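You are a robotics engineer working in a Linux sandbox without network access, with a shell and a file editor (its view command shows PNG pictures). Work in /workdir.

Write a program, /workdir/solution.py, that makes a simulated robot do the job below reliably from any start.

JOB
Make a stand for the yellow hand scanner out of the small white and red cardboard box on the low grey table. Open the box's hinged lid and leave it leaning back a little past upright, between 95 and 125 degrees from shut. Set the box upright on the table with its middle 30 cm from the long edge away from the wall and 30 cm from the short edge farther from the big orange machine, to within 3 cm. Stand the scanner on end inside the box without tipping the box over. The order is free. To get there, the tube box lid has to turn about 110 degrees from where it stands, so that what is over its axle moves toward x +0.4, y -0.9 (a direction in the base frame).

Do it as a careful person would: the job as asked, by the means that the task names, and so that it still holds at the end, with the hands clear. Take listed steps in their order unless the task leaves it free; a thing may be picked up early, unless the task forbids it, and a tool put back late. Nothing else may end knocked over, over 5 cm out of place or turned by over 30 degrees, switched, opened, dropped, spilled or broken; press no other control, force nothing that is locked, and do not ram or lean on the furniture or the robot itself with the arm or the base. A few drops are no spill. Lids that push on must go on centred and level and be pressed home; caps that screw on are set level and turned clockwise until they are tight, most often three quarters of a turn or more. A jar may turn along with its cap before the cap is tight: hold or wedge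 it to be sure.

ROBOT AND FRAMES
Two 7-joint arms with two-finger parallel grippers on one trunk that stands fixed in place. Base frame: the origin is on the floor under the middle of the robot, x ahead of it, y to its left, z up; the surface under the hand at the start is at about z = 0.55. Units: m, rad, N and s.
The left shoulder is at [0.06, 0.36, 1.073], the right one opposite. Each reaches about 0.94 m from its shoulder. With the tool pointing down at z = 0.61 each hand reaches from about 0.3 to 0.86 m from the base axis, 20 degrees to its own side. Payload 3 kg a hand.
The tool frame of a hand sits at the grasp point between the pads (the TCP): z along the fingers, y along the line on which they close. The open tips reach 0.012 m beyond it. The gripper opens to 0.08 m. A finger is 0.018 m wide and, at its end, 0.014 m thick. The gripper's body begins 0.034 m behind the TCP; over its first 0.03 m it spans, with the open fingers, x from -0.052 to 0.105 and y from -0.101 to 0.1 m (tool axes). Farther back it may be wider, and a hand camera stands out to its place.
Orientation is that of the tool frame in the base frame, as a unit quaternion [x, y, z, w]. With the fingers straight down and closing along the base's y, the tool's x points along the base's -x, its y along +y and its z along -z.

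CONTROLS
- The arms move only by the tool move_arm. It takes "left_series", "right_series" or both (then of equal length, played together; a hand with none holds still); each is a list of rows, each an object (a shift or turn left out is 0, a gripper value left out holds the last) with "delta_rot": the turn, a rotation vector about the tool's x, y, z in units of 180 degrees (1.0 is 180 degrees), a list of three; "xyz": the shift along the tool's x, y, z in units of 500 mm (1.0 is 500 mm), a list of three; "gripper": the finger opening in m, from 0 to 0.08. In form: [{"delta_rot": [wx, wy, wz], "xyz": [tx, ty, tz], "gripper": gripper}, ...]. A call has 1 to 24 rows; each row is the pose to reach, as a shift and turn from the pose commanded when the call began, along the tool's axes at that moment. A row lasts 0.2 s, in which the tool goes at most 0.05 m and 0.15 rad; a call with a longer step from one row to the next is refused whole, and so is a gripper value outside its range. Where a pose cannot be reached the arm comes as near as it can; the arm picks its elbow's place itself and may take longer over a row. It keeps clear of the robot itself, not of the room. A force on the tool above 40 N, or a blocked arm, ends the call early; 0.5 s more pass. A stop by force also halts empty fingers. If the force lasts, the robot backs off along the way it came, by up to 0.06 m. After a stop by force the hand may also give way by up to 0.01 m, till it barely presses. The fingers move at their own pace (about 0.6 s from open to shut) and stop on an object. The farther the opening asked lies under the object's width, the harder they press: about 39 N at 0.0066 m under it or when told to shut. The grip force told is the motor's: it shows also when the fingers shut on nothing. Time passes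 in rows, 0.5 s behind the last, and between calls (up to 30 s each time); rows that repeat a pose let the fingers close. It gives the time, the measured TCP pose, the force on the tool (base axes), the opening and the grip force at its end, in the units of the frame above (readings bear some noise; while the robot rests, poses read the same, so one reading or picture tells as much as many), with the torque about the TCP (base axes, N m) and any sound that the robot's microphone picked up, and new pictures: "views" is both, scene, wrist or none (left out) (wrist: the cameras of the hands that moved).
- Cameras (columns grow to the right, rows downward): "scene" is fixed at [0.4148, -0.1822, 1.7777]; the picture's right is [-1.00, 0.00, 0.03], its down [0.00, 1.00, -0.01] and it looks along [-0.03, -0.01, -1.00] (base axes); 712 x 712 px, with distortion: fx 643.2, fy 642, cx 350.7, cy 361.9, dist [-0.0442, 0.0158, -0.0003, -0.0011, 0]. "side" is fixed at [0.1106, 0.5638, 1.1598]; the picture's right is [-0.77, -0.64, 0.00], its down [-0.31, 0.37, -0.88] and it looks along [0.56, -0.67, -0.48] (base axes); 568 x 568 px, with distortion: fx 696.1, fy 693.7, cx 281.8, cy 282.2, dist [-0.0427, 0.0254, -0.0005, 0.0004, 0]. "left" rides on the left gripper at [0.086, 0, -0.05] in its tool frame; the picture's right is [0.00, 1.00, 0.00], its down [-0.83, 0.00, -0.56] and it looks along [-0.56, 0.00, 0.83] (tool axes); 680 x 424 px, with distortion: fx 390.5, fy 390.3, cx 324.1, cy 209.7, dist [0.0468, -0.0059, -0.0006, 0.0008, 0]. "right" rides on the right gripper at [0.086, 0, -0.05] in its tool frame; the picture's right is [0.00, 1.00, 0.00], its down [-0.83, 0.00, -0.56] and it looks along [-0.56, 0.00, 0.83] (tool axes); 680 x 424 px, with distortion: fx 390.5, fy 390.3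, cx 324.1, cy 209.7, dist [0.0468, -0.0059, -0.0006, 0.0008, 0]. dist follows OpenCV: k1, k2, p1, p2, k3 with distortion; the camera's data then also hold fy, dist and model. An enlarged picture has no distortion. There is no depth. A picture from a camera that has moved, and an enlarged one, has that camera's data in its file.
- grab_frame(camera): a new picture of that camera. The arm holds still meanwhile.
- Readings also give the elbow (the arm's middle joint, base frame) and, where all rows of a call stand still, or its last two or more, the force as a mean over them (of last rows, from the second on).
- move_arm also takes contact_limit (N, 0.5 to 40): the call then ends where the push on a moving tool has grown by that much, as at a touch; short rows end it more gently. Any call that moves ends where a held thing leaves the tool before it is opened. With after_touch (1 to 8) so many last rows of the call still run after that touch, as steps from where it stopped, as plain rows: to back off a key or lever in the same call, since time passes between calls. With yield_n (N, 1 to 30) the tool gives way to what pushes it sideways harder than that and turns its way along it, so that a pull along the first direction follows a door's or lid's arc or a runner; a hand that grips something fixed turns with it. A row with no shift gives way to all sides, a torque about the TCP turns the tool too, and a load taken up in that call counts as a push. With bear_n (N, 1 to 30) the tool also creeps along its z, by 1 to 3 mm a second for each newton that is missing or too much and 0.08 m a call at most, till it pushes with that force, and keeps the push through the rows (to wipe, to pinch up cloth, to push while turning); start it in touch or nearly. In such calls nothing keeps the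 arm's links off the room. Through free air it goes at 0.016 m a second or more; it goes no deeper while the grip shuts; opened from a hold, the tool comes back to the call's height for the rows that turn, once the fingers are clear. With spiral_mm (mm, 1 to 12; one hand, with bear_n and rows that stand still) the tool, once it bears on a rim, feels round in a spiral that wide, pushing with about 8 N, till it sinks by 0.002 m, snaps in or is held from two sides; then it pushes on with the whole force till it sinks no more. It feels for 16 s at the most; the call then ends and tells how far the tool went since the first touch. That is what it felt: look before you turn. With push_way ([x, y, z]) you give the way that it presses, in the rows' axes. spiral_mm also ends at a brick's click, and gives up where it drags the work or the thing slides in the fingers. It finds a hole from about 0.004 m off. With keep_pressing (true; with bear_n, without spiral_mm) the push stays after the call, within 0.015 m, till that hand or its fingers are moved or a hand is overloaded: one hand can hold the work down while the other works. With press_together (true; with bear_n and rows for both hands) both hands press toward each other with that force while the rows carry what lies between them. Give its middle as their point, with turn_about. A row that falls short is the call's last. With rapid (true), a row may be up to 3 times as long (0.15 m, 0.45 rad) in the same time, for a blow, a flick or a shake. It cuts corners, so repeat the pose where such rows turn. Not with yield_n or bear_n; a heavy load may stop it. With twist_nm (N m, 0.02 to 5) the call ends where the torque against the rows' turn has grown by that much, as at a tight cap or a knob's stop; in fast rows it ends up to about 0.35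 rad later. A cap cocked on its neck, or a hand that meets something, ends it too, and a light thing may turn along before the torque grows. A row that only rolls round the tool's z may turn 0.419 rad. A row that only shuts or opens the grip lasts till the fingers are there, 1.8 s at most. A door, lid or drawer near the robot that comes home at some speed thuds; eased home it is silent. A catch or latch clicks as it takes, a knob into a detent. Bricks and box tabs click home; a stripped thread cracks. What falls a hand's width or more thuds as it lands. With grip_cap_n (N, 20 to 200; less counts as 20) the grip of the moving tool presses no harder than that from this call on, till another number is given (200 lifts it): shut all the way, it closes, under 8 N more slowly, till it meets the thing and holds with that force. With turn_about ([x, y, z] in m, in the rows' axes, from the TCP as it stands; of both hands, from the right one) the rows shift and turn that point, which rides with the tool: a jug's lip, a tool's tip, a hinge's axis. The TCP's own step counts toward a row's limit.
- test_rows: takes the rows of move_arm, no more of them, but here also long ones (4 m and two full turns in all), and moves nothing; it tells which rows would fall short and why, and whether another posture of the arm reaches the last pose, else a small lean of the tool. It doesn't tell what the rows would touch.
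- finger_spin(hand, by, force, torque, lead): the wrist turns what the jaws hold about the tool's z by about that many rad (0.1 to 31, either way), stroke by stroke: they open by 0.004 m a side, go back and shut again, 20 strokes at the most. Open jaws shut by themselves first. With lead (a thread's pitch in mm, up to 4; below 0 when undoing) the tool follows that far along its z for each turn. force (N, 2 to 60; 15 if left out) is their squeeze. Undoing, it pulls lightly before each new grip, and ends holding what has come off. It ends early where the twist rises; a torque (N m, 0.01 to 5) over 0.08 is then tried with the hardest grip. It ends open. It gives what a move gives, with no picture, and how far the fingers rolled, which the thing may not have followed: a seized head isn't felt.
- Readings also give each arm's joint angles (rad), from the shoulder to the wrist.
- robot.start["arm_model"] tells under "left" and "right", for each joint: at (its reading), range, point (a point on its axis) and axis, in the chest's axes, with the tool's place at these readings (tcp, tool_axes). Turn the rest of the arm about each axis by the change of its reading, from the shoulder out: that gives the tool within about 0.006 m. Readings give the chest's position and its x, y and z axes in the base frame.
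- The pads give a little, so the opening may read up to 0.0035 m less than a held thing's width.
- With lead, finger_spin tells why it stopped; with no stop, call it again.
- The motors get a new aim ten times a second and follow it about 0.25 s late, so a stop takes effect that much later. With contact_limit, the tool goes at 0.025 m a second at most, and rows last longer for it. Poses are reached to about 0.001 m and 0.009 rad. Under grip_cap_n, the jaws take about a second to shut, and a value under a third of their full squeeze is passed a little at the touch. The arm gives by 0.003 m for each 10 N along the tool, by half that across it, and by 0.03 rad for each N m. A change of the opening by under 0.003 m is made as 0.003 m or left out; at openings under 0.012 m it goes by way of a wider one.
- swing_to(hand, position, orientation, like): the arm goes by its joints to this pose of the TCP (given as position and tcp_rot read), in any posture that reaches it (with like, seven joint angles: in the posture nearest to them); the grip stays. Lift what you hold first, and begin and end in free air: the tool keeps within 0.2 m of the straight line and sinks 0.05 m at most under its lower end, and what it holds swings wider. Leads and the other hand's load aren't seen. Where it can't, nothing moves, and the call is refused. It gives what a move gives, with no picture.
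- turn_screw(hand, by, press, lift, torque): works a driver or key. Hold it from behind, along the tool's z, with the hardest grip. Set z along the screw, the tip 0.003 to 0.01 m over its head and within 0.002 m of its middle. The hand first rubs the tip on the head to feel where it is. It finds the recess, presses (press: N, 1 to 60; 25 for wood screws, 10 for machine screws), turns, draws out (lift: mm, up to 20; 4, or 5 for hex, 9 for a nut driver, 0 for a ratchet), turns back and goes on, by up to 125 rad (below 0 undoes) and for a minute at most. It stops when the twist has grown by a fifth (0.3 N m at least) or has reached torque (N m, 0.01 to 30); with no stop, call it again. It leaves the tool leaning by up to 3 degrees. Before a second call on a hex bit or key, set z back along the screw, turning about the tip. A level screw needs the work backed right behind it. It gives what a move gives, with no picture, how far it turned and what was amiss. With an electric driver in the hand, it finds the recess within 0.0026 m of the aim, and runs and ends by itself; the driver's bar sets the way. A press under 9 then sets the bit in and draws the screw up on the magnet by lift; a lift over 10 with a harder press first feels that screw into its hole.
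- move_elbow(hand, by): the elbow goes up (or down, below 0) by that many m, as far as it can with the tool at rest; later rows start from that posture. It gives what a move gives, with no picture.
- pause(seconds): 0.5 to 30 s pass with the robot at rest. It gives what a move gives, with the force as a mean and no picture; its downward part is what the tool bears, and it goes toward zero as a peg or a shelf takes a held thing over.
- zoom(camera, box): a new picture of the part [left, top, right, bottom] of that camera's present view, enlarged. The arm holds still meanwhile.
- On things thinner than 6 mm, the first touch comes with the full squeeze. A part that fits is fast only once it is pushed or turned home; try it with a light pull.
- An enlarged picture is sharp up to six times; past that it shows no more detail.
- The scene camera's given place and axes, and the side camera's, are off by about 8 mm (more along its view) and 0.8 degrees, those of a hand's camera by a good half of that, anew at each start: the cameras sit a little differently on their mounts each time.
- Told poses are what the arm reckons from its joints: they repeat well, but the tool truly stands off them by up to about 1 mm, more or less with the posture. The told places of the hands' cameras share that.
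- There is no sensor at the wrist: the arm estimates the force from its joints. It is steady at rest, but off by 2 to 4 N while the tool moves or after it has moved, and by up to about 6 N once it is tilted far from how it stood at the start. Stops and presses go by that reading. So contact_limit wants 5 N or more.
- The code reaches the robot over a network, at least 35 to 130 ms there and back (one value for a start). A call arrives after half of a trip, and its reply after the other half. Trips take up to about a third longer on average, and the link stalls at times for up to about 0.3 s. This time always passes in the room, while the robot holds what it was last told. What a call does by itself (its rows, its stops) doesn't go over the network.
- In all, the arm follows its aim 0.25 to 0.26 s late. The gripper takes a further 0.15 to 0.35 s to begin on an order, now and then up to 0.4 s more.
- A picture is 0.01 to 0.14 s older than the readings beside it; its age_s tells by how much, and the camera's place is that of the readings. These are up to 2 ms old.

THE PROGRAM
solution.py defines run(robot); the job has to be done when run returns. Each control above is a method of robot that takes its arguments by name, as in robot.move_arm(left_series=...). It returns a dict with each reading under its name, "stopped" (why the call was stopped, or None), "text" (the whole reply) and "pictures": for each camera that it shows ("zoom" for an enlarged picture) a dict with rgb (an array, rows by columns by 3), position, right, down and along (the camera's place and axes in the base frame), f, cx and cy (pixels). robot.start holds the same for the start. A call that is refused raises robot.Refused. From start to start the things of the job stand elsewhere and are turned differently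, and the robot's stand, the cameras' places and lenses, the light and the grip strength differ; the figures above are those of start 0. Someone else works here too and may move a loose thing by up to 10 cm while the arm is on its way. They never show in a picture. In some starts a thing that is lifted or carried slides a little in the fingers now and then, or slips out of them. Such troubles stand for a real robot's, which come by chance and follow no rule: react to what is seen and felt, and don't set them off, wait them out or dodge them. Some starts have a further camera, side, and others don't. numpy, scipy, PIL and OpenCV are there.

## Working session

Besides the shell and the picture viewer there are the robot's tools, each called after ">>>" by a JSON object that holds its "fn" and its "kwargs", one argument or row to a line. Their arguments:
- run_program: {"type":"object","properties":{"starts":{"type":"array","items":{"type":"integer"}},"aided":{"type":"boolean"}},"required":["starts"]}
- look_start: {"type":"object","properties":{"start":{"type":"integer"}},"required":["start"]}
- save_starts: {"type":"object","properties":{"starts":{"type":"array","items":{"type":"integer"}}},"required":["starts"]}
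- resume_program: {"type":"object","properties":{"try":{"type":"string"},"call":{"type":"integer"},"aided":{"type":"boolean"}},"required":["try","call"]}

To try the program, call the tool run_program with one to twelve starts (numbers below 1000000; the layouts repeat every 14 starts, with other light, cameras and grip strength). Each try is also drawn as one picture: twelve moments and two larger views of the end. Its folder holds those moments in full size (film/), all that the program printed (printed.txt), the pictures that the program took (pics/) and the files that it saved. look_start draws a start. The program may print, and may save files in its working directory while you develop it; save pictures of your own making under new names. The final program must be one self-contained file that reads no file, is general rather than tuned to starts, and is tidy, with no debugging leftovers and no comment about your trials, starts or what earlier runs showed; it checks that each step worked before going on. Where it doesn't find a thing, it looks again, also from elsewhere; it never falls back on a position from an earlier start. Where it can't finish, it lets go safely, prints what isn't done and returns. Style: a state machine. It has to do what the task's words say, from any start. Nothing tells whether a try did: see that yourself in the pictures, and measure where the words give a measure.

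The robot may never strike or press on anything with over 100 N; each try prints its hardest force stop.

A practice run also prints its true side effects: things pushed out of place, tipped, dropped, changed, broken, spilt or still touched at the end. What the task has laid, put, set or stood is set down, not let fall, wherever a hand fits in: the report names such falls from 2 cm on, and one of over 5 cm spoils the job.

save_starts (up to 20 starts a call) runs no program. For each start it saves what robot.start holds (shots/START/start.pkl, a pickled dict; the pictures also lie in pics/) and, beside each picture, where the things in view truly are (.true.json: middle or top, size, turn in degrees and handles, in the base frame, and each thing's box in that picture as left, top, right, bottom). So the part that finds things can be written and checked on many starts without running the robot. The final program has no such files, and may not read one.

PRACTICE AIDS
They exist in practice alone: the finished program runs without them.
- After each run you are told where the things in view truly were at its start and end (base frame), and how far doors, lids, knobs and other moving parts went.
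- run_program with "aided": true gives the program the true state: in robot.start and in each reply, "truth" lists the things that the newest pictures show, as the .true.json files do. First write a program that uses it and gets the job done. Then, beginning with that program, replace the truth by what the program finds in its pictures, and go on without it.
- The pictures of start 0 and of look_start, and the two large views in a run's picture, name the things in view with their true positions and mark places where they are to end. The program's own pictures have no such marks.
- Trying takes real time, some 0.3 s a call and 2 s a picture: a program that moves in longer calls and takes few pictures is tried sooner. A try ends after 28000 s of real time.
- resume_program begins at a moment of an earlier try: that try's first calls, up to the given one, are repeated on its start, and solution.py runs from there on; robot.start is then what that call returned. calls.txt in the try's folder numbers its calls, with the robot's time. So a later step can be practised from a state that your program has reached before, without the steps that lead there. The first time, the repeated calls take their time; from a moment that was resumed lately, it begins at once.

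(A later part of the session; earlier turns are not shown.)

View /tmp/ends.png

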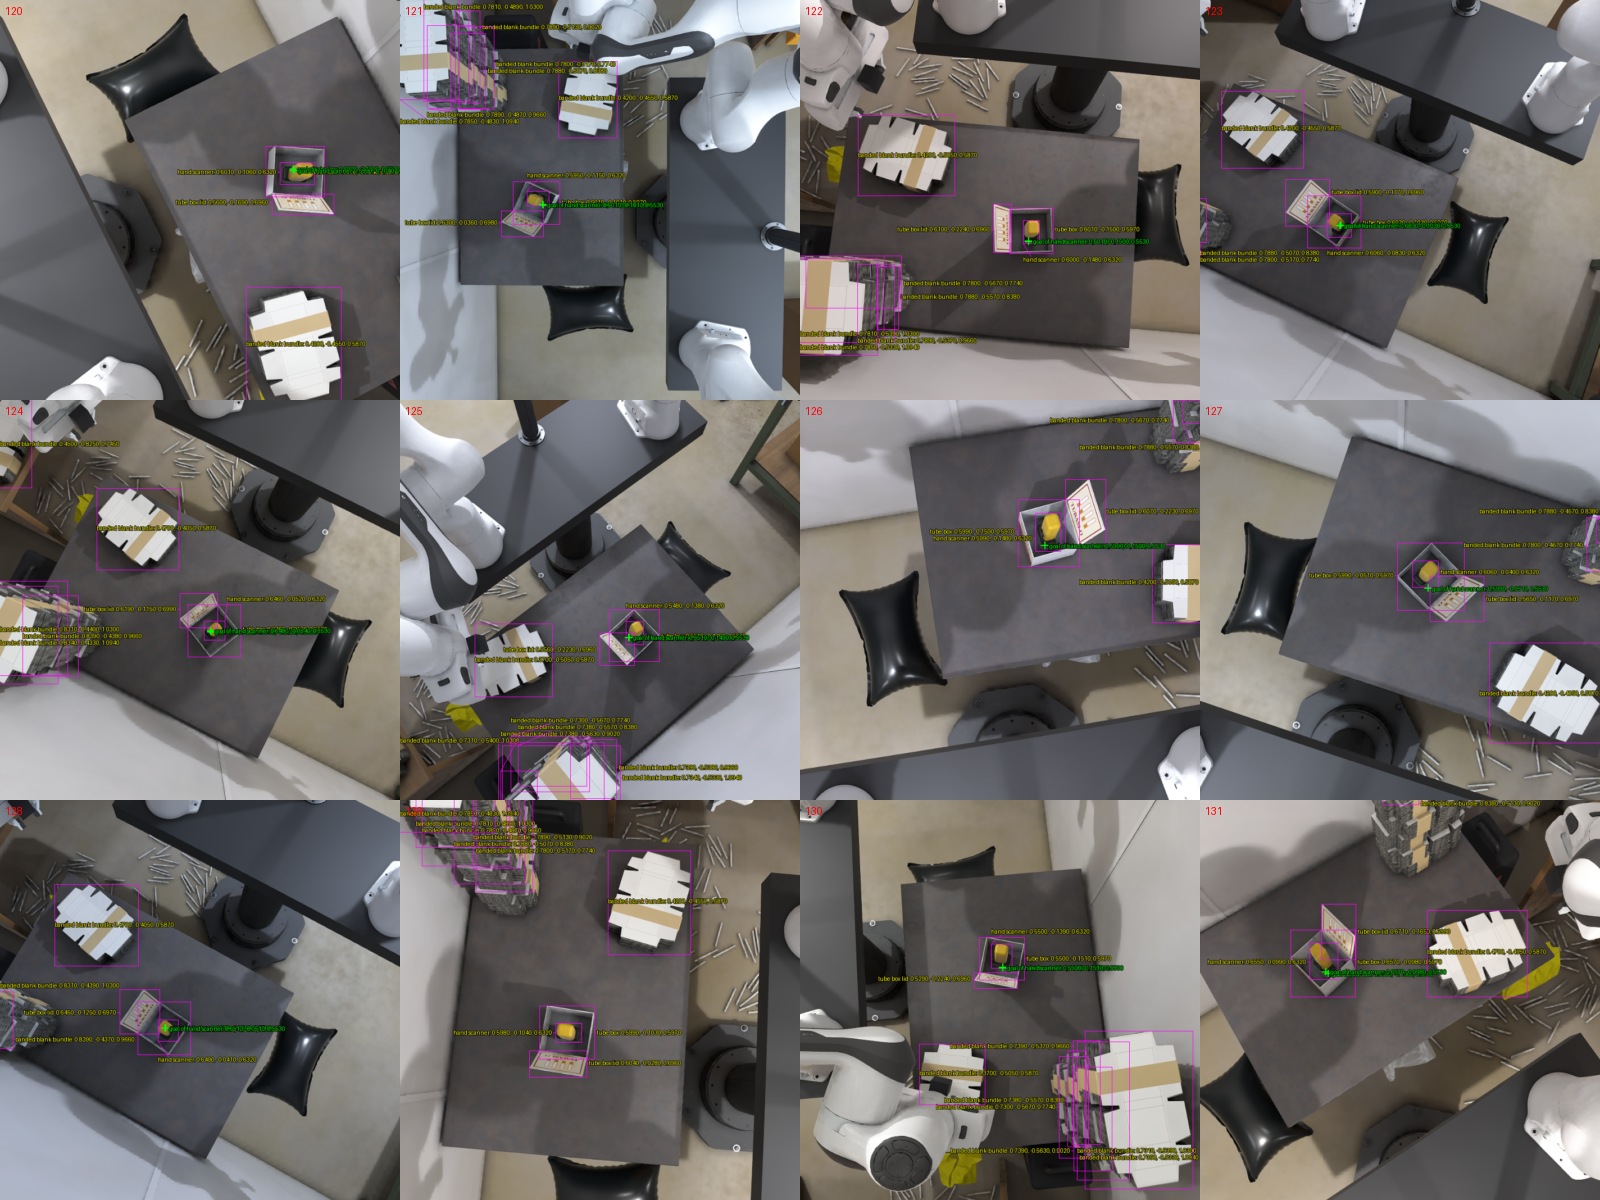

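>>> {"fn": "run_program", "kwargs": {
  "starts": [132,133,134,135,136,137,138,139,140,141,142,143]
}}

```text
start 132: the program ran to its end; ended at 202 s after 128 calls; force stops 0; side effects: none; picture: runs/040_start132/film.png
truly, at the start (base frame, m): tube box lid middle [0.609, -0.229, 0.646], turned to -0.0 degrees (shut 0.0, open 150.0); tube box middle [0.609, -0.227, 0.597], turned -16.0 degrees; low table top [0.6, -0.18, 0.55], turned 180.0 degrees; hand scanner middle [0.418, 0.028, 0.568], turned -105.0 degrees; banded blank bundle middle [0.789, -0.438, 0.966], turned -87.0 degrees; banded blank bundle middle [0.781, -0.44, 1.03], turned -88.0 degrees; banded blank bundle middle [0.788, -0.463, 0.902], turned -94.0 degrees; banded blank bundle middle [0.788, -0.458, 0.838], turned -92.0 degrees; banded blank bundle middle [0.784, -0.433, 1.094], turned -87.0 degrees; banded blank bundle middle [0.78, -0.467, 0.774], turned -90.0 degrees; banded blank bundle middle [0.79, -0.458, 0.71], turned -90.0 degrees; scanner button middle [0.417, 0.023, 0.582], slid to -0.0 (shut 0.0, open 0.003); banded blank bundle middle [0.42, -0.405, 0.587], turned -102.0 degrees; banded blank bundle middle [0.779, -0.461, 0.646], turned -93.0 degrees
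truly, at the end (base frame, m): tube box lid middle [0.627, 0.02, 0.697], turned to 109.6 degrees (shut 0.0, open 150.0); tube box middle [0.602, -0.049, 0.597], turned -20.0 degrees; low table top [0.6, -0.18, 0.55], turned 180.0 degrees; hand scanner middle [0.597, -0.061, 0.632], turned -109.0 degrees; tubebox top [0.602, -0.049, 0.553], turned -20.0 degrees; banded blank bundle middle [0.781, -0.44, 1.03], turned -88.0 degrees; tube filler air valve middle [0.28, -0.865, 0.934], turned to 90.0 degrees (shut 0.0, open 90.0); banded blank bundle middle [0.789, -0.438, 0.966], turned -87.0 degrees; banded blank bundle middle [0.784, -0.433, 1.094], turned -87.0 degrees; banded blank bundle middle [0.788, -0.463, 0.902], turned -94.0 degrees; banded blank bundle middle [0.4, -0.825, 0.745], turned -176.0 degrees; banded blank bundle middle [0.788, -0.458, 0.838], turned -92.0 degrees; banded blank bundle middle [0.42, -0.405, 0.587], turned -102.0 degrees; banded blank bundle middle [0.78, -0.467, 0.774], turned -90.0 degrees
truly, parts that move: tube box lid turns from 0 (shut) to 150 (open) degrees: -0 at the start, -0 to 109.6 on the way, 109.6 at the end; scanner button slides from 0 (shut) to 3 (open) mm: -0 at the start, -0 to -0 on the way, -0 at the end; tube filler air valve turns from 0 (shut) to 90 (open) degrees: 90 at the start, 90 to 90 on the way, 90 at the end
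Done: the scanner stands in the open box, and the box is at its place.

start 133: the program ran to its end; ended at 255 s after 155 calls; force stops 0; side effects: none; picture: runs/040_start133/film.png
truly, at the start (base frame, m): tube box lid middle [0.387, -0.028, 0.646], turned to -0.0 degrees (shut 0.0, open 150.0); tube box middle [0.387, -0.029, 0.597], turned 178.0 degrees; low table top [0.6, -0.18, 0.55], turned -180.0 degrees; hand scanner middle [0.53, 0.138, 0.568], turned 75.0 degrees; scanner button middle [0.531, 0.143, 0.582], slid to -0.0 (shut 0.0, open 0.003); banded blank bundle middle [0.42, -0.405, 0.587], turned -102.0 degrees; banded blank bundle middle [0.789, -0.437, 0.966], turned -87.0 degrees; banded blank bundle middle [0.781, -0.439, 1.03], turned -88.0 degrees; banded blank bundle middle [0.789, -0.463, 0.902], turned -94.0 degrees; banded blank bundle middle [0.788, -0.457, 0.838], turned -92.0 degrees; banded blank bundle middle [0.785, -0.433, 1.094], turned -87.0 degrees; banded blank bundle middle [0.78, -0.467, 0.774], turned -90.0 degrees
truly, at the end (base frame, m): tube box lid middle [0.614, -0.12, 0.698], turned to 106.9 degrees (shut 0.0, open 150.0); tube box middle [0.599, -0.051, 0.597], turned -167.0 degrees; low table top [0.6, -0.18, 0.55], turned -180.0 degrees; hand scanner middle [0.593, -0.028, 0.632], turned 102.0 degrees; tubebox top [0.599, -0.051, 0.553], turned -167.0 degrees; banded blank bundle middle [0.781, -0.439, 1.03], turned -88.0 degrees; banded blank bundle middle [0.789, -0.437, 0.966], turned -87.0 degrees; banded blank bundle middle [0.785, -0.433, 1.094], turned -87.0 degrees; banded blank bundle middle [0.789, -0.463, 0.902], turned -94.0 degrees; banded blank bundle middle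 [0.4, -0.825, 0.745], turned -176.0 degrees; banded blank bundle middle [0.788, -0.457, 0.838], turned -92.0 degrees; banded blank bundle middle [0.42, -0.405, 0.587], turned -102.0 degrees; banded blank bundle middle [0.78, -0.467, 0.774], turned -90.0 degrees
truly, parts that move: tube box lid turns from 0 (shut) to 150 (open) degrees: -0 at the start, -0 to 106.9 on the way, 106.9 at the end; scanner button slides from 0 (shut) to 3 (open) mm: -0 at the start, -0 to -0 on the way, -0 at the end; tube filler air valve turns from 0 (shut) to 90 (open) degrees: 90 at the start, 90 to 90 on the way, 90 at the end
Setback in OPEN_LID: the box has been moved
Done: the scanner stands in the open box, and the box is at its place.

start 134: the program ran to its end; ended at 263 s after 161 calls; force stops 0; side effects: none; picture: runs/040_start134/film.png
truly, at the start (base frame, m): tube box lid middle [0.368, -0.222, 0.646], turned to -0.0 degrees (shut 0.0, open 150.0); tube box middle [0.367, -0.222, 0.597], turned 101.0 degrees; low table top [0.6, -0.23, 0.55], turned -180.0 degrees; hand scanner middle [0.433, 0.137, 0.568], turned 172.0 degrees; banded blank bundle middle [0.42, -0.455, 0.587], turned -102.0 degrees; banded blank bundle middle [0.789, -0.513, 0.902], turned -94.0 degrees; banded blank bundle middle [0.789, -0.487, 0.966], turned -87.0 degrees; banded blank bundle middle [0.788, -0.507, 0.838], turned -92.0 degrees; banded blank bundle middle [0.781, -0.489, 1.03], turned -88.0 degrees; banded blank bundle middle [0.78, -0.517, 0.774], turned -90.0 degrees; banded blank bundle middle [0.785, -0.483, 1.094], turned -87.0 degrees; banded blank bundle middle [0.79, -0.508, 0.71], turned -90.0 degrees; banded blank bundle middle [0.4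, -0.875, 0.745], turned -176.0 degrees; scanner button middle [0.428, 0.138, 0.582], slid to -0.0 (shut 0.0, open 0.003); banded blank bundle middle [0.779, -0.51, 0.646], turned -93.0 degrees; tube filler air valve middle [0.28, -0.915, 0.934], turned to 90.0 degrees (shut 0.0, open 90.0)
truly, at the end (base frame, m): tube box lid middle [0.579, -0.183, 0.697], turned to 109.8 degrees (shut 0.0, open 150.0); tube box middle [0.593, -0.111, 0.597], turned 169.0 degrees; low table top [0.6, -0.23, 0.55], turned -180.0 degrees; hand scanner middle [0.597, -0.113, 0.632], turned -107.0 degrees; tubebox top [0.593, -0.111, 0.553], turned 169.0 degrees; banded blank bundle middle [0.781, -0.489, 1.03], turned -88.0 degrees; banded blank bundle middle [0.789, -0.487, 0.966], turned -87.0 degrees; banded blank bundle middle [0.785, -0.483, 1.094], turned -87.0 degrees; banded blank bundle middle [0.789, -0.513, 0.902], turned -94.0 degrees; banded blank bundle middle [0.42, -0.455, 0.587], turned -102.0 degrees; banded blank bundle middle [0.788, -0.507, 0.838], turned -92.0 degrees; tube filler air valve middle [0.28, -0.915, 0.934], turned to 90.0 degrees (shut 0.0, open 90.0); banded blank bundle middle [0.78, -0.517, 0.774], turned -90.0 degrees
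truly, parts that move: tube box lid turns from 0 (shut) to 150 (open) degrees: -0 at the start, -0 to 109.8 on the way, 109.8 at the end; scanner button slides from 0 (shut) to 3 (open) mm: -0 at the start, -0 to -0 on the way, -0 at the end; tube filler air valve turns from 0 (shut) to 90 (open) degrees: 90 at the start, 90 to 90 on the way, 90 at the end
Setback in PICK_SCANNER: the scanner has been moved
Done: the scanner stands in the open box, and the box is at its place.

start 135: the program ran to its end; ended at 280 s after 178 calls; force stops 0; side effects: none; picture: runs/040_start135/film.png
truly, at the start (base frame, m): tube box lid middle [0.427, -0.17, 0.646], turned to -0.0 degrees (shut 0.0, open 150.0); tube box middle [0.427, -0.169, 0.597], turned -8.0 degrees; low table top [0.6, -0.23, 0.55], turned -180.0 degrees; hand scanner middle [0.362, 0.041, 0.568], turned 7.0 degrees; banded blank bundle middle [0.42, -0.455, 0.587], turned -102.0 degrees; banded blank bundle middle [0.789, -0.487, 0.966], turned -87.0 degrees; banded blank bundle middle [0.788, -0.507, 0.838], turned -92.0 degrees; banded blank bundle middle [0.789, -0.513, 0.902], turned -94.0 degrees; banded blank bundle middle [0.781, -0.489, 1.03], turned -88.0 degrees; banded blank bundle middle [0.78, -0.517, 0.774], turned -90.0 degrees; banded blank bundle middle [0.785, -0.483, 1.094], turned -87.0 degrees; scanner button middle [0.367, 0.042, 0.582], slid to -0.0 (shut 0.0, open 0.003); banded blank bundle middle [0.79, -0.508, 0.71], turned -90.0 degrees; banded blank bundle middle [0.779, -0.51, 0.646], turned -93.0 degrees
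truly, at the end (base frame, m): tube box lid middle [0.626, -0.034, 0.697], turned to 110.3 degrees (shut 0.0, open 150.0); tube box middle [0.596, -0.102, 0.597], turned -24.0 degrees; low table top [0.6, -0.23, 0.55], turned -180.0 degrees; hand scanner middle [0.593, -0.103, 0.632], turned -113.0 degrees; tubebox top [0.596, -0.102, 0.553], turned -24.0 degrees; banded blank bundle middle [0.781, -0.489, 1.03], turned -88.0 degrees; banded blank bundle middle [0.789, -0.487, 0.966], turned -87.0 degrees; banded blank bundle middle [0.785, -0.483, 1.094], turned -87.0 degrees; banded blank bundle middle [0.789, -0.513, 0.902], turned -94.0 degrees; banded blank bundle middle [0.42, -0.455, 0.587], turned -102.0 degrees; banded blank bundle middle [0.788, -0.507, 0.838], turned -92.0 degrees; banded blank bundle middle [0.78, -0.517, 0.774], turned -90.0 degrees
truly, parts that move: tube box lid turns from 0 (shut) to 150 (open) degrees: -0 at the start, -0 to 110.3 on the way, 110.3 at the end; scanner button slides from 0 (shut) to 3 (open) mm: -0 at the start, -0 to -0 on the way, -0 at the end
Setback in OPEN_LID: the box has been moved
Setback in STAND_SCANNER: the hand was stopped with the scanner
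Setback in STAND_SCANNER: the hand was stopped with the scanner
Done: the scanner stands in the open box, and the box is at its place.

start 136: the program ran to its end; ended at 182 s after 114 calls; force stops 0; side effects: none; picture: runs/040_start136/film.png
truly, at the start (base frame, m): tube box lid middle [0.678, -0.038, 0.646], turned to -0.0 degrees (shut 0.0, open 150.0); tube box middle [0.678, -0.039, 0.597], turned -176.0 degrees; low table top [0.6, -0.28, 0.55], turned 180.0 degrees; hand scanner middle [0.446, 0.013, 0.568], turned -141.0 degrees; banded blank bundle middle [0.781, -0.54, 1.03], turned -88.0 degrees; banded blank bundle middle [0.789, -0.538, 0.966], turned -87.0 degrees; banded blank bundle middle [0.784, -0.533, 1.094], turned -87.0 degrees; banded blank bundle middle [0.788, -0.563, 0.902], turned -94.0 degrees; banded blank bundle middle [0.788, -0.558, 0.838], turned -92.0 degrees; scanner button middle [0.442, 0.01, 0.582], slid to -0.0 (shut 0.0, open 0.003); banded blank bundle middle [0.78, -0.567, 0.774], turned -90.0 degrees; banded blank bundle middle [0.79, -0.558, 0.71], turned -90.0 degrees
truly, at the end (base frame, m): tube box lid middle [0.606, -0.228, 0.697], turned to 110.5 degrees (shut 0.0, open 150.0); tube box middle [0.598, -0.154, 0.597], turned -174.0 degrees; low table top [0.6, -0.28, 0.55], turned 180.0 degrees; hand scanner middle [0.597, -0.152, 0.632], turned 96.0 degrees; tubebox top [0.598, -0.154, 0.553], turned -174.0 degrees; banded blank bundle middle [0.781, -0.54, 1.03], turned -88.0 degrees; banded blank bundle middle [0.789, -0.538, 0.966], turned -87.0 degrees; banded blank bundle middle [0.784, -0.533, 1.094], turned -87.0 degrees; banded blank bundle middle [0.788, -0.563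, 0.902], turned -94.0 degrees; banded blank bundle middle [0.42, -0.505, 0.587], turned -102.0 degrees; banded blank bundle middle [0.788, -0.558, 0.838], turned -92.0 degrees; banded blank bundle middle [0.78, -0.567, 0.774], turned -90.0 degrees
truly, parts that move: tube box lid turns from 0 (shut) to 150 (open) degrees: -0 at the start, -0 to 110.5 on the way, 110.5 at the end; scanner button slides from 0 (shut) to 3 (open) mm: -0 at the start, -0 to -0 on the way, -0 at the end
Done: the scanner stands in the open box, and the box is at its place.

start 137: the program ran to its end; ended at 271 s after 181 calls; force stops 0; side effects: none; picture: runs/040_start137/film.png
truly, at the start (base frame, m): tube box lid middle [0.408, -0.039, 0.646], turned to -0.0 degrees (shut 0.0, open 150.0); tube box middle [0.407, -0.04, 0.597], turned 137.0 degrees; low table top [0.6, -0.23, 0.55], turned 180.0 degrees; hand scanner middle [0.669, 0.11, 0.568], turned 116.0 degrees; banded blank bundle middle [0.781, -0.49, 1.03], turned -88.0 degrees; banded blank bundle middle [0.789, -0.488, 0.966], turned -87.0 degrees; banded blank bundle middle [0.784, -0.483, 1.094], turned -87.0 degrees; banded blank bundle middle [0.788, -0.513, 0.902], turned -94.0 degrees; banded blank bundle middle [0.788, -0.508, 0.838], turned -92.0 degrees; scanner button middle [0.667, 0.114, 0.582], slid to -0.0 (shut 0.0, open 0.003); banded blank bundle middle [0.78, -0.517, 0.774], turned -90.0 degrees; banded blank bundle middle [0.79, -0.508, 0.71], turned -90.0 degrees
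truly, at the end (base frame, m): tube box lid middle [0.588, -0.173, 0.696], turned to 111.2 degrees (shut 0.0, open 150.0); tube box middle [0.601, -0.099, 0.597], turned 170.0 degrees; low table top [0.6, -0.23, 0.55], turned 180.0 degrees; hand scanner middle [0.604, -0.079, 0.632], turned 78.0 degrees; tubebox top [0.601, -0.099, 0.553], turned 170.0 degrees; banded blank bundle middle [0.781, -0.49, 1.03], turned -88.0 degrees; banded blank bundle middle [0.789, -0.488, 0.966], turned -87.0 degrees; banded blank bundle middle [0.784, -0.483, 1.094], turned -87.0 degrees; banded blank bundle middle [0.788, -0.513, 0.902], turned -94.0 degrees; banded blank bundle middle [0.42, -0.455, 0.587], turned -102.0 degrees; banded blank bundle middle [0.788, -0.508, 0.838], turned -92.0 degrees; banded blank bundle middle [0.78, -0.517, 0.774], turned -90.0 degrees
truly, parts that move: tube box lid turns from 0 (shut) to 150 (open) degrees: -0 at the start, -0 to 111.2 on the way, 111.2 at the end; scanner button slides from 0 (shut) to 3 (open) mm: -0 at the start, -0 to -0 on the way, -0 at the end; tube filler air valve turns from 0 (shut) to 90 (open) degrees: 90 at the start, 90 to 90 on the way, 90 at the end
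Setback in STAND_SCANNER: the hand was stopped with the scanner
Setback in PICK_SCANNER: the scanner slid in the fingers
Done: the scanner stands in the open box, and the box is at its place.

start 138: the program ran to its end; ended at 238 s after 145 calls; force stops 0; side effects: none; picture: runs/040_start138/film.png
truly, at the start (base frame, m): tube box lid middle [0.609, -0.11, 0.646], turned to -0.0 degrees (shut 0.0, open 150.0); tube box middle [0.608, -0.108, 0.597], turned 31.0 degrees; low table top [0.65, -0.18, 0.55], turned 180.0 degrees; hand scanner middle [0.477, 0.182, 0.568], turned 117.0 degrees; banded blank bundle middle [0.839, -0.438, 0.966], turned -87.0 degrees; banded blank bundle middle [0.831, -0.44, 1.03], turned -88.0 degrees; banded blank bundle middle [0.838, -0.463, 0.902], turned -94.0 degrees; banded blank bundle middle [0.834, -0.433, 1.094], turned -87.0 degrees; banded blank bundle middle [0.838, -0.458, 0.838], turned -92.0 degrees; banded blank bundle middle [0.83, -0.467, 0.774], turned -90.0 degrees; banded blank bundle middle [0.84, -0.458, 0.71], turned -90.0 degrees; banded blank bundle middle [0.47, -0.405, 0.587], turned -102.0 degrees; scanner button middle [0.475, 0.186, 0.582], slid to -0.0 (shut 0.0, open 0.003); banded blank bundle middle [0.829, -0.461, 0.646], turned -93.0 degrees
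truly, at the end (base frame, m): tube box lid middle [0.617, -0.117, 0.697], turned to 109.4 degrees (shut 0.0, open 150.0); tube box middle [0.648, -0.051, 0.597], turned 155.0 degrees; low table top [0.65, -0.18, 0.55], turned 180.0 degrees; hand scanner middle [0.644, -0.049, 0.632], turned 63.0 degrees; tubebox top [0.648, -0.051, 0.553], turned 155.0 degrees; tube filler air valve middle [0.33, -0.866, 0.934], turned to 90.0 degrees (shut 0.0, open 90.0); banded blank bundle middle [0.45, -0.825, 0.745], turned -176.0 degrees; banded blank bundle middle [0.47, -0.405, 0.587], turned -102.0 degrees; banded blank bundle middle [0.831, -0.44, 1.03], turned -88.0 degrees; banded blank bundle middle [0.839, -0.438, 0.966], turned -87.0 degrees; banded blank bundle middle [0.834, -0.433, 1.094], turned -87.0 degrees
truly, parts that move: tube box lid turns from 0 (shut) to 150 (open) degrees: -0 at the start, -0 to 109.4 on the way, 109.4 at the end; scanner button slides from 0 (shut) to 3 (open) mm: -0 at the start, -0 to -0 on the way, -0 at the end; tube filler air valve turns from 0 (shut) to 90 (open) degrees: 90 at the start, 90 to 90 on the way, 90 at the end
Setback in OPEN_LID: the box has been moved
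Done: the scanner stands in the open box, and the box is at its place.

start 139: the program ran to its end; ended at 182 s after 115 calls; force stops 0; side effects: none; picture: runs/040_start139/film.png
truly, at the start (base frame, m): tube box lid middle [0.626, -0.066, 0.646], turned to -0.0 degrees (shut 0.0, open 150.0); tube box middle [0.626, -0.065, 0.597], turned 18.0 degrees; low table top [0.55, -0.28, 0.55], turned -180.0 degrees; hand scanner middle [0.409, 0.002, 0.568], turned -26.0 degrees; banded blank bundle middle [0.731, -0.539, 1.03], turned -88.0 degrees; banded blank bundle middle [0.739, -0.537, 0.966], turned -87.0 degrees; banded blank bundle middle [0.735, -0.533, 1.094], turned -87.0 degrees; banded blank bundle middle [0.739, -0.563, 0.902], turned -94.0 degrees; banded blank bundle middle [0.738, -0.557, 0.838], turned -92.0 degrees; banded blank bundle middle [0.73, -0.567, 0.774], turned -90.0 degrees; banded blank bundle middle [0.74, -0.558, 0.71], turned -90.0 degrees; banded blank bundle middle [0.729, -0.56, 0.646], turned -93.0 degrees
truly, at the end (base frame, m): tube box lid middle [0.587, -0.085, 0.696], turned to 110.7 degrees (shut 0.0, open 150.0); tube box middle [0.554, -0.151, 0.597], turned -27.0 degrees; low table top [0.55, -0.28, 0.55], turned -180.0 degrees; hand scanner middle [0.548, -0.163, 0.632], turned -116.0 degrees; tubebox top [0.554, -0.151, 0.553], turned -27.0 degrees; banded blank bundle middle [0.731, -0.539, 1.03], turned -88.0 degrees; banded blank bundle middle [0.739, -0.537, 0.966], turned -87.0 degrees; banded blank bundle middle [0.735, -0.533, 1.094], turned -87.0 degrees; banded blank bundle middle [0.739, -0.563, 0.902], turned -94.0 degrees; banded blank bundle middle [0.738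, -0.557, 0.838], turned -92.0 degrees; banded blank bundle middle [0.73, -0.567, 0.774], turned -90.0 degrees; banded blank bundle middle [0.37, -0.505, 0.587], turned -102.0 degrees
truly, parts that move: tube box lid turns from 0 (shut) to 150 (open) degrees: -0 at the start, -0 to 110.7 on the way, 110.7 at the end; scanner button slides from 0 (shut) to 3 (open) mm: -0 at the start, -0 to -0 on the way, -0 at the end
Done: the scanner stands in the open box, and the box is at its place.

start 140: the program ran to its end; ended at 237 s after 136 calls; force stops 0; side effects: none; picture: runs/040_start140/film.png
truly, at the start (base frame, m): tube box lid middle [0.446, -0.139, 0.646], turned to -0.0 degrees (shut 0.0, open 150.0); tube box middle [0.447, -0.14, 0.597], turned -156.0 degrees; low table top [0.6, -0.28, 0.55], turned -180.0 degrees; hand scanner middle [0.526, 0.036, 0.568], turned -79.0 degrees; banded blank bundle middle [0.789, -0.537, 0.966], turned -87.0 degrees; banded blank bundle middle [0.789, -0.563, 0.902], turned -94.0 degrees; banded blank bundle middle [0.788, -0.557, 0.838], turned -92.0 degrees; banded blank bundle middle [0.781, -0.539, 1.03], turned -88.0 degrees; banded blank bundle middle [0.78, -0.567, 0.774], turned -90.0 degrees; banded blank bundle middle [0.42, -0.505, 0.587], turned -102.0 degrees; banded blank bundle middle [0.785, -0.533, 1.094], turned -87.0 degrees; banded blank bundle middle [0.79, -0.558, 0.71], turned -90.0 degrees; scanner button middle [0.527, 0.031, 0.582], slid to -0.0 (shut 0.0, open 0.003); banded blank bundle middle [0.779, -0.56, 0.646], turned -93.0 degrees; banded blank bundle middle [0.784, -0.573, 0.582], turned -88.0 degrees
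truly, at the end (base frame, m): tube box lid middle [0.58, -0.223, 0.697], turned to 110.3 degrees (shut 0.0, open 150.0); tube box middle [0.598, -0.15, 0.597], turned 166.0 degrees; low table top [0.6, -0.28, 0.55], turned -180.0 degrees; hand scanner middle [0.595, -0.148, 0.632], turned 74.0 degrees; tubebox top [0.598, -0.15, 0.553], turned 166.0 degrees; banded blank bundle middle [0.781, -0.539, 1.03], turned -88.0 degrees; banded blank bundle middle [0.789, -0.537, 0.966], turned -87.0 degrees; banded blank bundle middle [0.785, -0.533, 1.094], turned -87.0 degrees; banded blank bundle middle [0.789, -0.563, 0.902], turned -94.0 degrees; banded blank bundle middle [0.42, -0.505, 0.587], turned -102.0 degrees; banded blank bundle middle [0.788, -0.557, 0.838], turned -92.0 degrees; banded blank bundle middle [0.78, -0.567, 0.774], turned -90.0 degrees
truly, parts that move: tube box lid turns from 0 (shut) to 150 (open) degrees: -0 at the start, -0 to 110.3 on the way, 110.3 at the end; scanner button slides from 0 (shut) to 3 (open) mm: -0 at the start, -0 to -0 on the way, -0 at the end
Done: the scanner stands in the open box, and the box is at its place.

start 141: the program ran to its end; ended at 193 s after 111 calls; force stops 0; side effects: none; picture: runs/040_start141/film.png
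truly, at the start (base frame, m): tube box lid middle [0.492, 0.085, 0.646], turned to -0.0 degrees (shut 0.0, open 150.0); tube box middle [0.492, 0.087, 0.597], turned -10.0 degrees; low table top [0.6, -0.18, 0.55], turned 180.0 degrees; hand scanner middle [0.669, 0.171, 0.568], turned 74.0 degrees; banded blank bundle middle [0.789, -0.438, 0.966], turned -87.0 degrees; banded blank bundle middle [0.788, -0.463, 0.902], turned -94.0 degrees; banded blank bundle middle [0.788, -0.458, 0.838], turned -92.0 degrees; banded blank bundle middle [0.781, -0.44, 1.03], turned -88.0 degrees; banded blank bundle middle [0.78, -0.467, 0.774], turned -90.0 degrees; banded blank bundle middle [0.784, -0.433, 1.094], turned -87.0 degrees; banded blank bundle middle [0.79, -0.458, 0.71], turned -90.0 degrees; scanner button middle [0.67, 0.176, 0.582], slid to -0.0 (shut 0.0, open 0.003); banded blank bundle middle [0.779, -0.461, 0.646], turned -93.0 degrees; banded blank bundle middle [0.42, -0.405, 0.587], turned -102.0 degrees
truly, at the end (base frame, m): tube box lid middle [0.565, -0.116, 0.697], turned to 107.7 degrees (shut 0.0, open 150.0); tube box middle [0.597, -0.052, 0.597], turned 153.0 degrees; low table top [0.6, -0.18, 0.55], turned 180.0 degrees; hand scanner middle [0.603, -0.041, 0.632], turned 61.0 degrees; tubebox top [0.597, -0.052, 0.553], turned 153.0 degrees; banded blank bundle middle [0.781, -0.44, 1.03], turned -88.0 degrees; banded blank bundle middle [0.789, -0.438, 0.966], turned -87.0 degrees; banded blank bundle middle [0.784, -0.433, 1.094], turned -87.0 degrees; banded blank bundle middle [0.788, -0.463, 0.902], turned -94.0 degrees; banded blank bundle middle [0.4, -0.825, 0.745], turned -176.0 degrees; banded blank bundle middle [0.788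, -0.458, 0.838], turned -92.0 degrees; banded blank bundle middle [0.42, -0.405, 0.587], turned -102.0 degrees; banded blank bundle middle [0.78, -0.467, 0.774], turned -90.0 degrees
truly, parts that move: tube box lid turns from 0 (shut) to 150 (open) degrees: -0 at the start, -0 to 107.7 on the way, 107.7 at the end; scanner button slides from 0 (shut) to 3 (open) mm: -0 at the start, -0 to -0 on the way, -0 at the end
Done: the scanner stands in the open box, and the box is at its place.

start 142: the program ran to its end; ended at 523 s after 231 calls; force stops 0; side effects: none; picture: runs/040_start142/film.png
truly, at the start (base frame, m): tube box lid middle [0.505, -0.034, 0.646], turned to -0.0 degrees (shut 0.0, open 150.0); tube box middle [0.504, -0.033, 0.597], turned 55.0 degrees; low table top [0.65, -0.18, 0.55], turned -180.0 degrees; hand scanner middle [0.61, 0.177, 0.568], turned -9.0 degrees; scanner button middle [0.615, 0.176, 0.582], slid to -0.0 (shut 0.0, open 0.003); banded blank bundle middle [0.831, -0.439, 1.03], turned -88.0 degrees; banded blank bundle middle [0.839, -0.437, 0.966], turned -87.0 degrees; banded blank bundle middle [0.47, -0.405, 0.587], turned -102.0 degrees; banded blank bundle middle [0.835, -0.433, 1.094], turned -87.0 degrees; banded blank bundle middle [0.839, -0.463, 0.902], turned -94.0 degrees; banded blank bundle middle [0.838, -0.457, 0.838], turned -92.0 degrees
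truly, at the end (base frame, m): tube box lid middle [0.641, -0.125, 0.696], turned to 110.8 degrees (shut 0.0, open 150.0); tube box middle [0.647, -0.051, 0.597], turned 175.0 degrees; low table top [0.65, -0.18, 0.55], turned -180.0 degrees; hand scanner middle [0.645, -0.039, 0.632], turned 83.0 degrees; tubebox top [0.647, -0.051, 0.553], turned 175.0 degrees; tube filler air valve middle [0.33, -0.865, 0.934], turned to 90.0 degrees (shut 0.0, open 90.0); banded blank bundle middle [0.45, -0.825, 0.745], turned -176.0 degrees; banded blank bundle middle [0.47, -0.405, 0.587], turned -102.0 degrees; banded blank bundle middle [0.831, -0.439, 1.03], turned -88.0 degrees; banded blank bundle middle [0.839, -0.437, 0.966], turned -87.0 degrees; banded blank bundle middle [0.835, -0.433, 1.094], turned -87.0 degrees
truly, parts that move: tube box lid turns from 0 (shut) to 150 (open) degrees: -0 at the start, -0 to 110.8 on the way, 110.8 at the end; scanner button slides from 0 (shut) to 3 (open) mm: -0 at the start, -0 to -0 on the way, -0 at the end; tube filler air valve turns from 0 (shut) to 90 (open) degrees: 90 at the start, 90 to 90 on the way, 90 at the end
Done: the scanner stands in the open box, and the box is at its place.

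start 143: the program ran to its end; ended at 176 s after 105 calls; force stops 0; side effects: none; picture: runs/040_start143/film.png
truly, at the start (base frame, m): tube box lid middle [0.592, 0.062, 0.646], turned to -0.0 degrees (shut 0.0, open 150.0); tube box middle [0.593, 0.062, 0.597], turned -119.0 degrees; low table top [0.6, -0.23, 0.55], turned 180.0 degrees; hand scanner middle [0.348, -0.114, 0.568], turned 112.0 degrees; banded blank bundle middle [0.781, -0.49, 1.03], turned -88.0 degrees; banded blank bundle middle [0.789, -0.488, 0.966], turned -87.0 degrees; banded blank bundle middle [0.784, -0.483, 1.094], turned -87.0 degrees; banded blank bundle middle [0.788, -0.513, 0.902], turned -94.0 degrees; banded blank bundle middle [0.788, -0.508, 0.838], turned -92.0 degrees; banded blank bundle middle [0.78, -0.517, 0.774], turned -90.0 degrees; banded blank bundle middle [0.79, -0.508, 0.71], turned -90.0 degrees
truly, at the end (base frame, m): tube box lid middle [0.606, -0.027, 0.697], turned to 110.1 degrees (shut 0.0, open 150.0); tube box middle [0.6, -0.101, 0.597], turned -5.0 degrees; low table top [0.6, -0.23, 0.55], turned 180.0 degrees; hand scanner middle [0.598, -0.104, 0.632], turned -93.0 degrees; banded blank bundle middle [0.781, -0.49, 1.03], turned -88.0 degrees; banded blank bundle middle [0.789, -0.488, 0.966], turned -87.0 degrees; banded blank bundle middle [0.784, -0.483, 1.094], turned -87.0 degrees; banded blank bundle middle [0.788, -0.513, 0.902], turned -94.0 degrees; banded blank bundle middle [0.42, -0.455, 0.587], turned -102.0 degrees; banded blank bundle middle [0.788, -0.508, 0.838], turned -92.0 degrees; tube filler air valve middle [0.28, -0.915, 0.934], turned to 90.0 degrees (shut 0.0, open 90.0); banded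 blank bundle middle [0.78, -0.517, 0.774], turned -90.0 degrees
truly, parts that move: tube box lid turns from 0 (shut) to 150 (open) degrees: -0 at the start, -0 to 110.1 on the way, 110.1 at the end; tube filler air valve turns from 0 (shut) to 90 (open) degrees: 90 at the start, 90 to 90 on the way, 90 at the end; scanner button slides from 0 (shut) to 3 (open) mm: -0 at the start, -0 to -0 on the way, -0 at the end
Done: the scanner stands in the open box, and the box is at its place.
```

View /workdir/runs/040_start142/film.png

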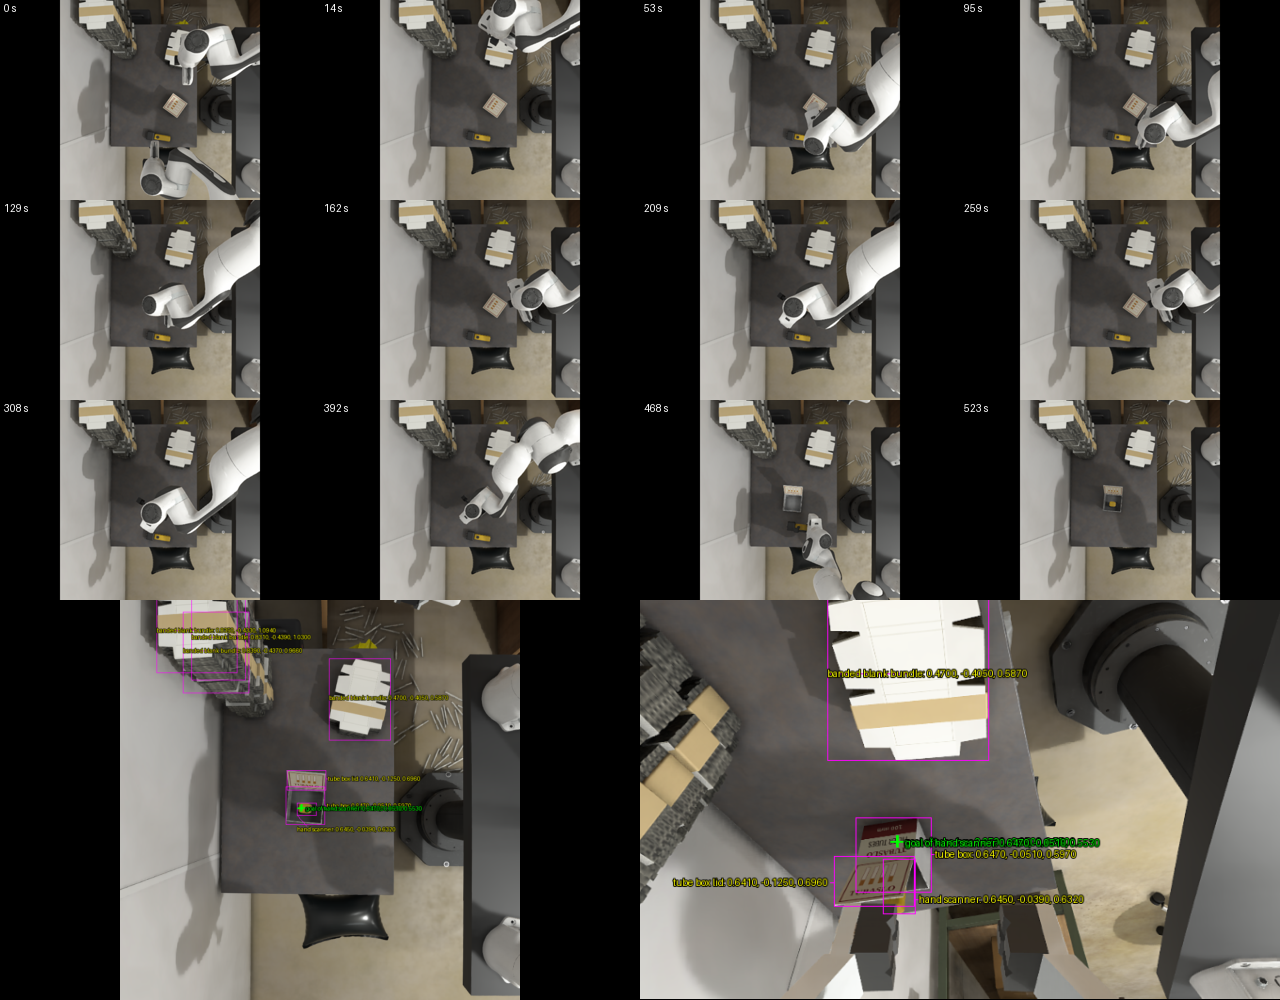

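>>> {"fn": "resume_program", "kwargs": {
  "try": "036_start114",
  "call": 132
}}

```text
start 114: the program crashed; ended at 227 s after 0 calls; force stops 0; side effects: scanner on the floor; refuse sack was pushed out of place; picture: runs/041_start114/film.png
truly, at the start (base frame, m): tube box lid middle [0.505, -0.034, 0.646], turned to -0.0 degrees (shut 0.0, open 150.0); tube box middle [0.504, -0.033, 0.597], turned 55.0 degrees; low table top [0.65, -0.18, 0.55], turned 180.0 degrees; hand scanner middle [0.61, 0.177, 0.568], turned -9.0 degrees; banded blank bundle middle [0.839, -0.438, 0.966], turned -87.0 degrees; banded blank bundle middle [0.838, -0.463, 0.902], turned -94.0 degrees; banded blank bundle middle [0.831, -0.44, 1.03], turned -88.0 degrees; banded blank bundle middle [0.838, -0.458, 0.838], turned -92.0 degrees; scanner button middle [0.615, 0.176, 0.582], slid to -0.0 (shut 0.0, open 0.003); banded blank bundle middle [0.83, -0.467, 0.774], turned -90.0 degrees; banded blank bundle middle [0.834, -0.433, 1.094], turned -87.0 degrees; banded blank bundle middle [0.47, -0.405, 0.587], turned -102.0 degrees; banded blank bundle middle [0.84, -0.458, 0.71], turned -90.0 degrees; banded blank bundle middle [0.829, -0.461, 0.646], turned -93.0 degrees
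truly, at the end (base frame, m): tube box lid middle [0.654, 0.025, 0.696], turned to 111.3 degrees (shut 0.0, open 150.0); tube box middle [0.651, -0.051, 0.597], turned -2.0 degrees; low table top [0.65, -0.18, 0.55], turned 180.0 degrees; hand scanner middle [0.779, 0.335, 0.027], turned 91.0 degrees; tubebox top [0.651, -0.051, 0.553], turned -2.0 degrees; banded blank bundle middle [0.45, -0.825, 0.745], turned -176.0 degrees; banded blank bundle middle [0.47, -0.405, 0.587], turned -102.0 degrees; banded blank bundle middle [0.831, -0.44, 1.03], turned -88.0 degrees; banded blank bundle middle [0.839, -0.438, 0.966], turned -87.0 degrees
truly, parts that move: tube box lid turns from 0 (shut) to 150 (open) degrees: -0 at the start, -0 to 111.3 on the way, 111.3 at the end; scanner button slides from 0 (shut) to 3 (open) mm: -0 at the start, -0 to -0 on the way, -0 at the end
Traceback (most recent call last):
  File "solution.py", line 1778, in run
    Job(robot).work()
    ~~~^^^^^^^
  File "solution.py", line 1211, in __init__
    self.arms = [Arm(robot, "left"), Arm(robot, "right")]
                 ~~~^^^^^^^^^^^^^^^
  File "solution.py", line 1089, in __init__
    self.camera = self.pose.inverse() @ View(robot.start["pictures"][hand]).told
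                                             ~~~~~~~~~~~~~~~~~~~~~~~^^^^^^
KeyError: 'left'
```

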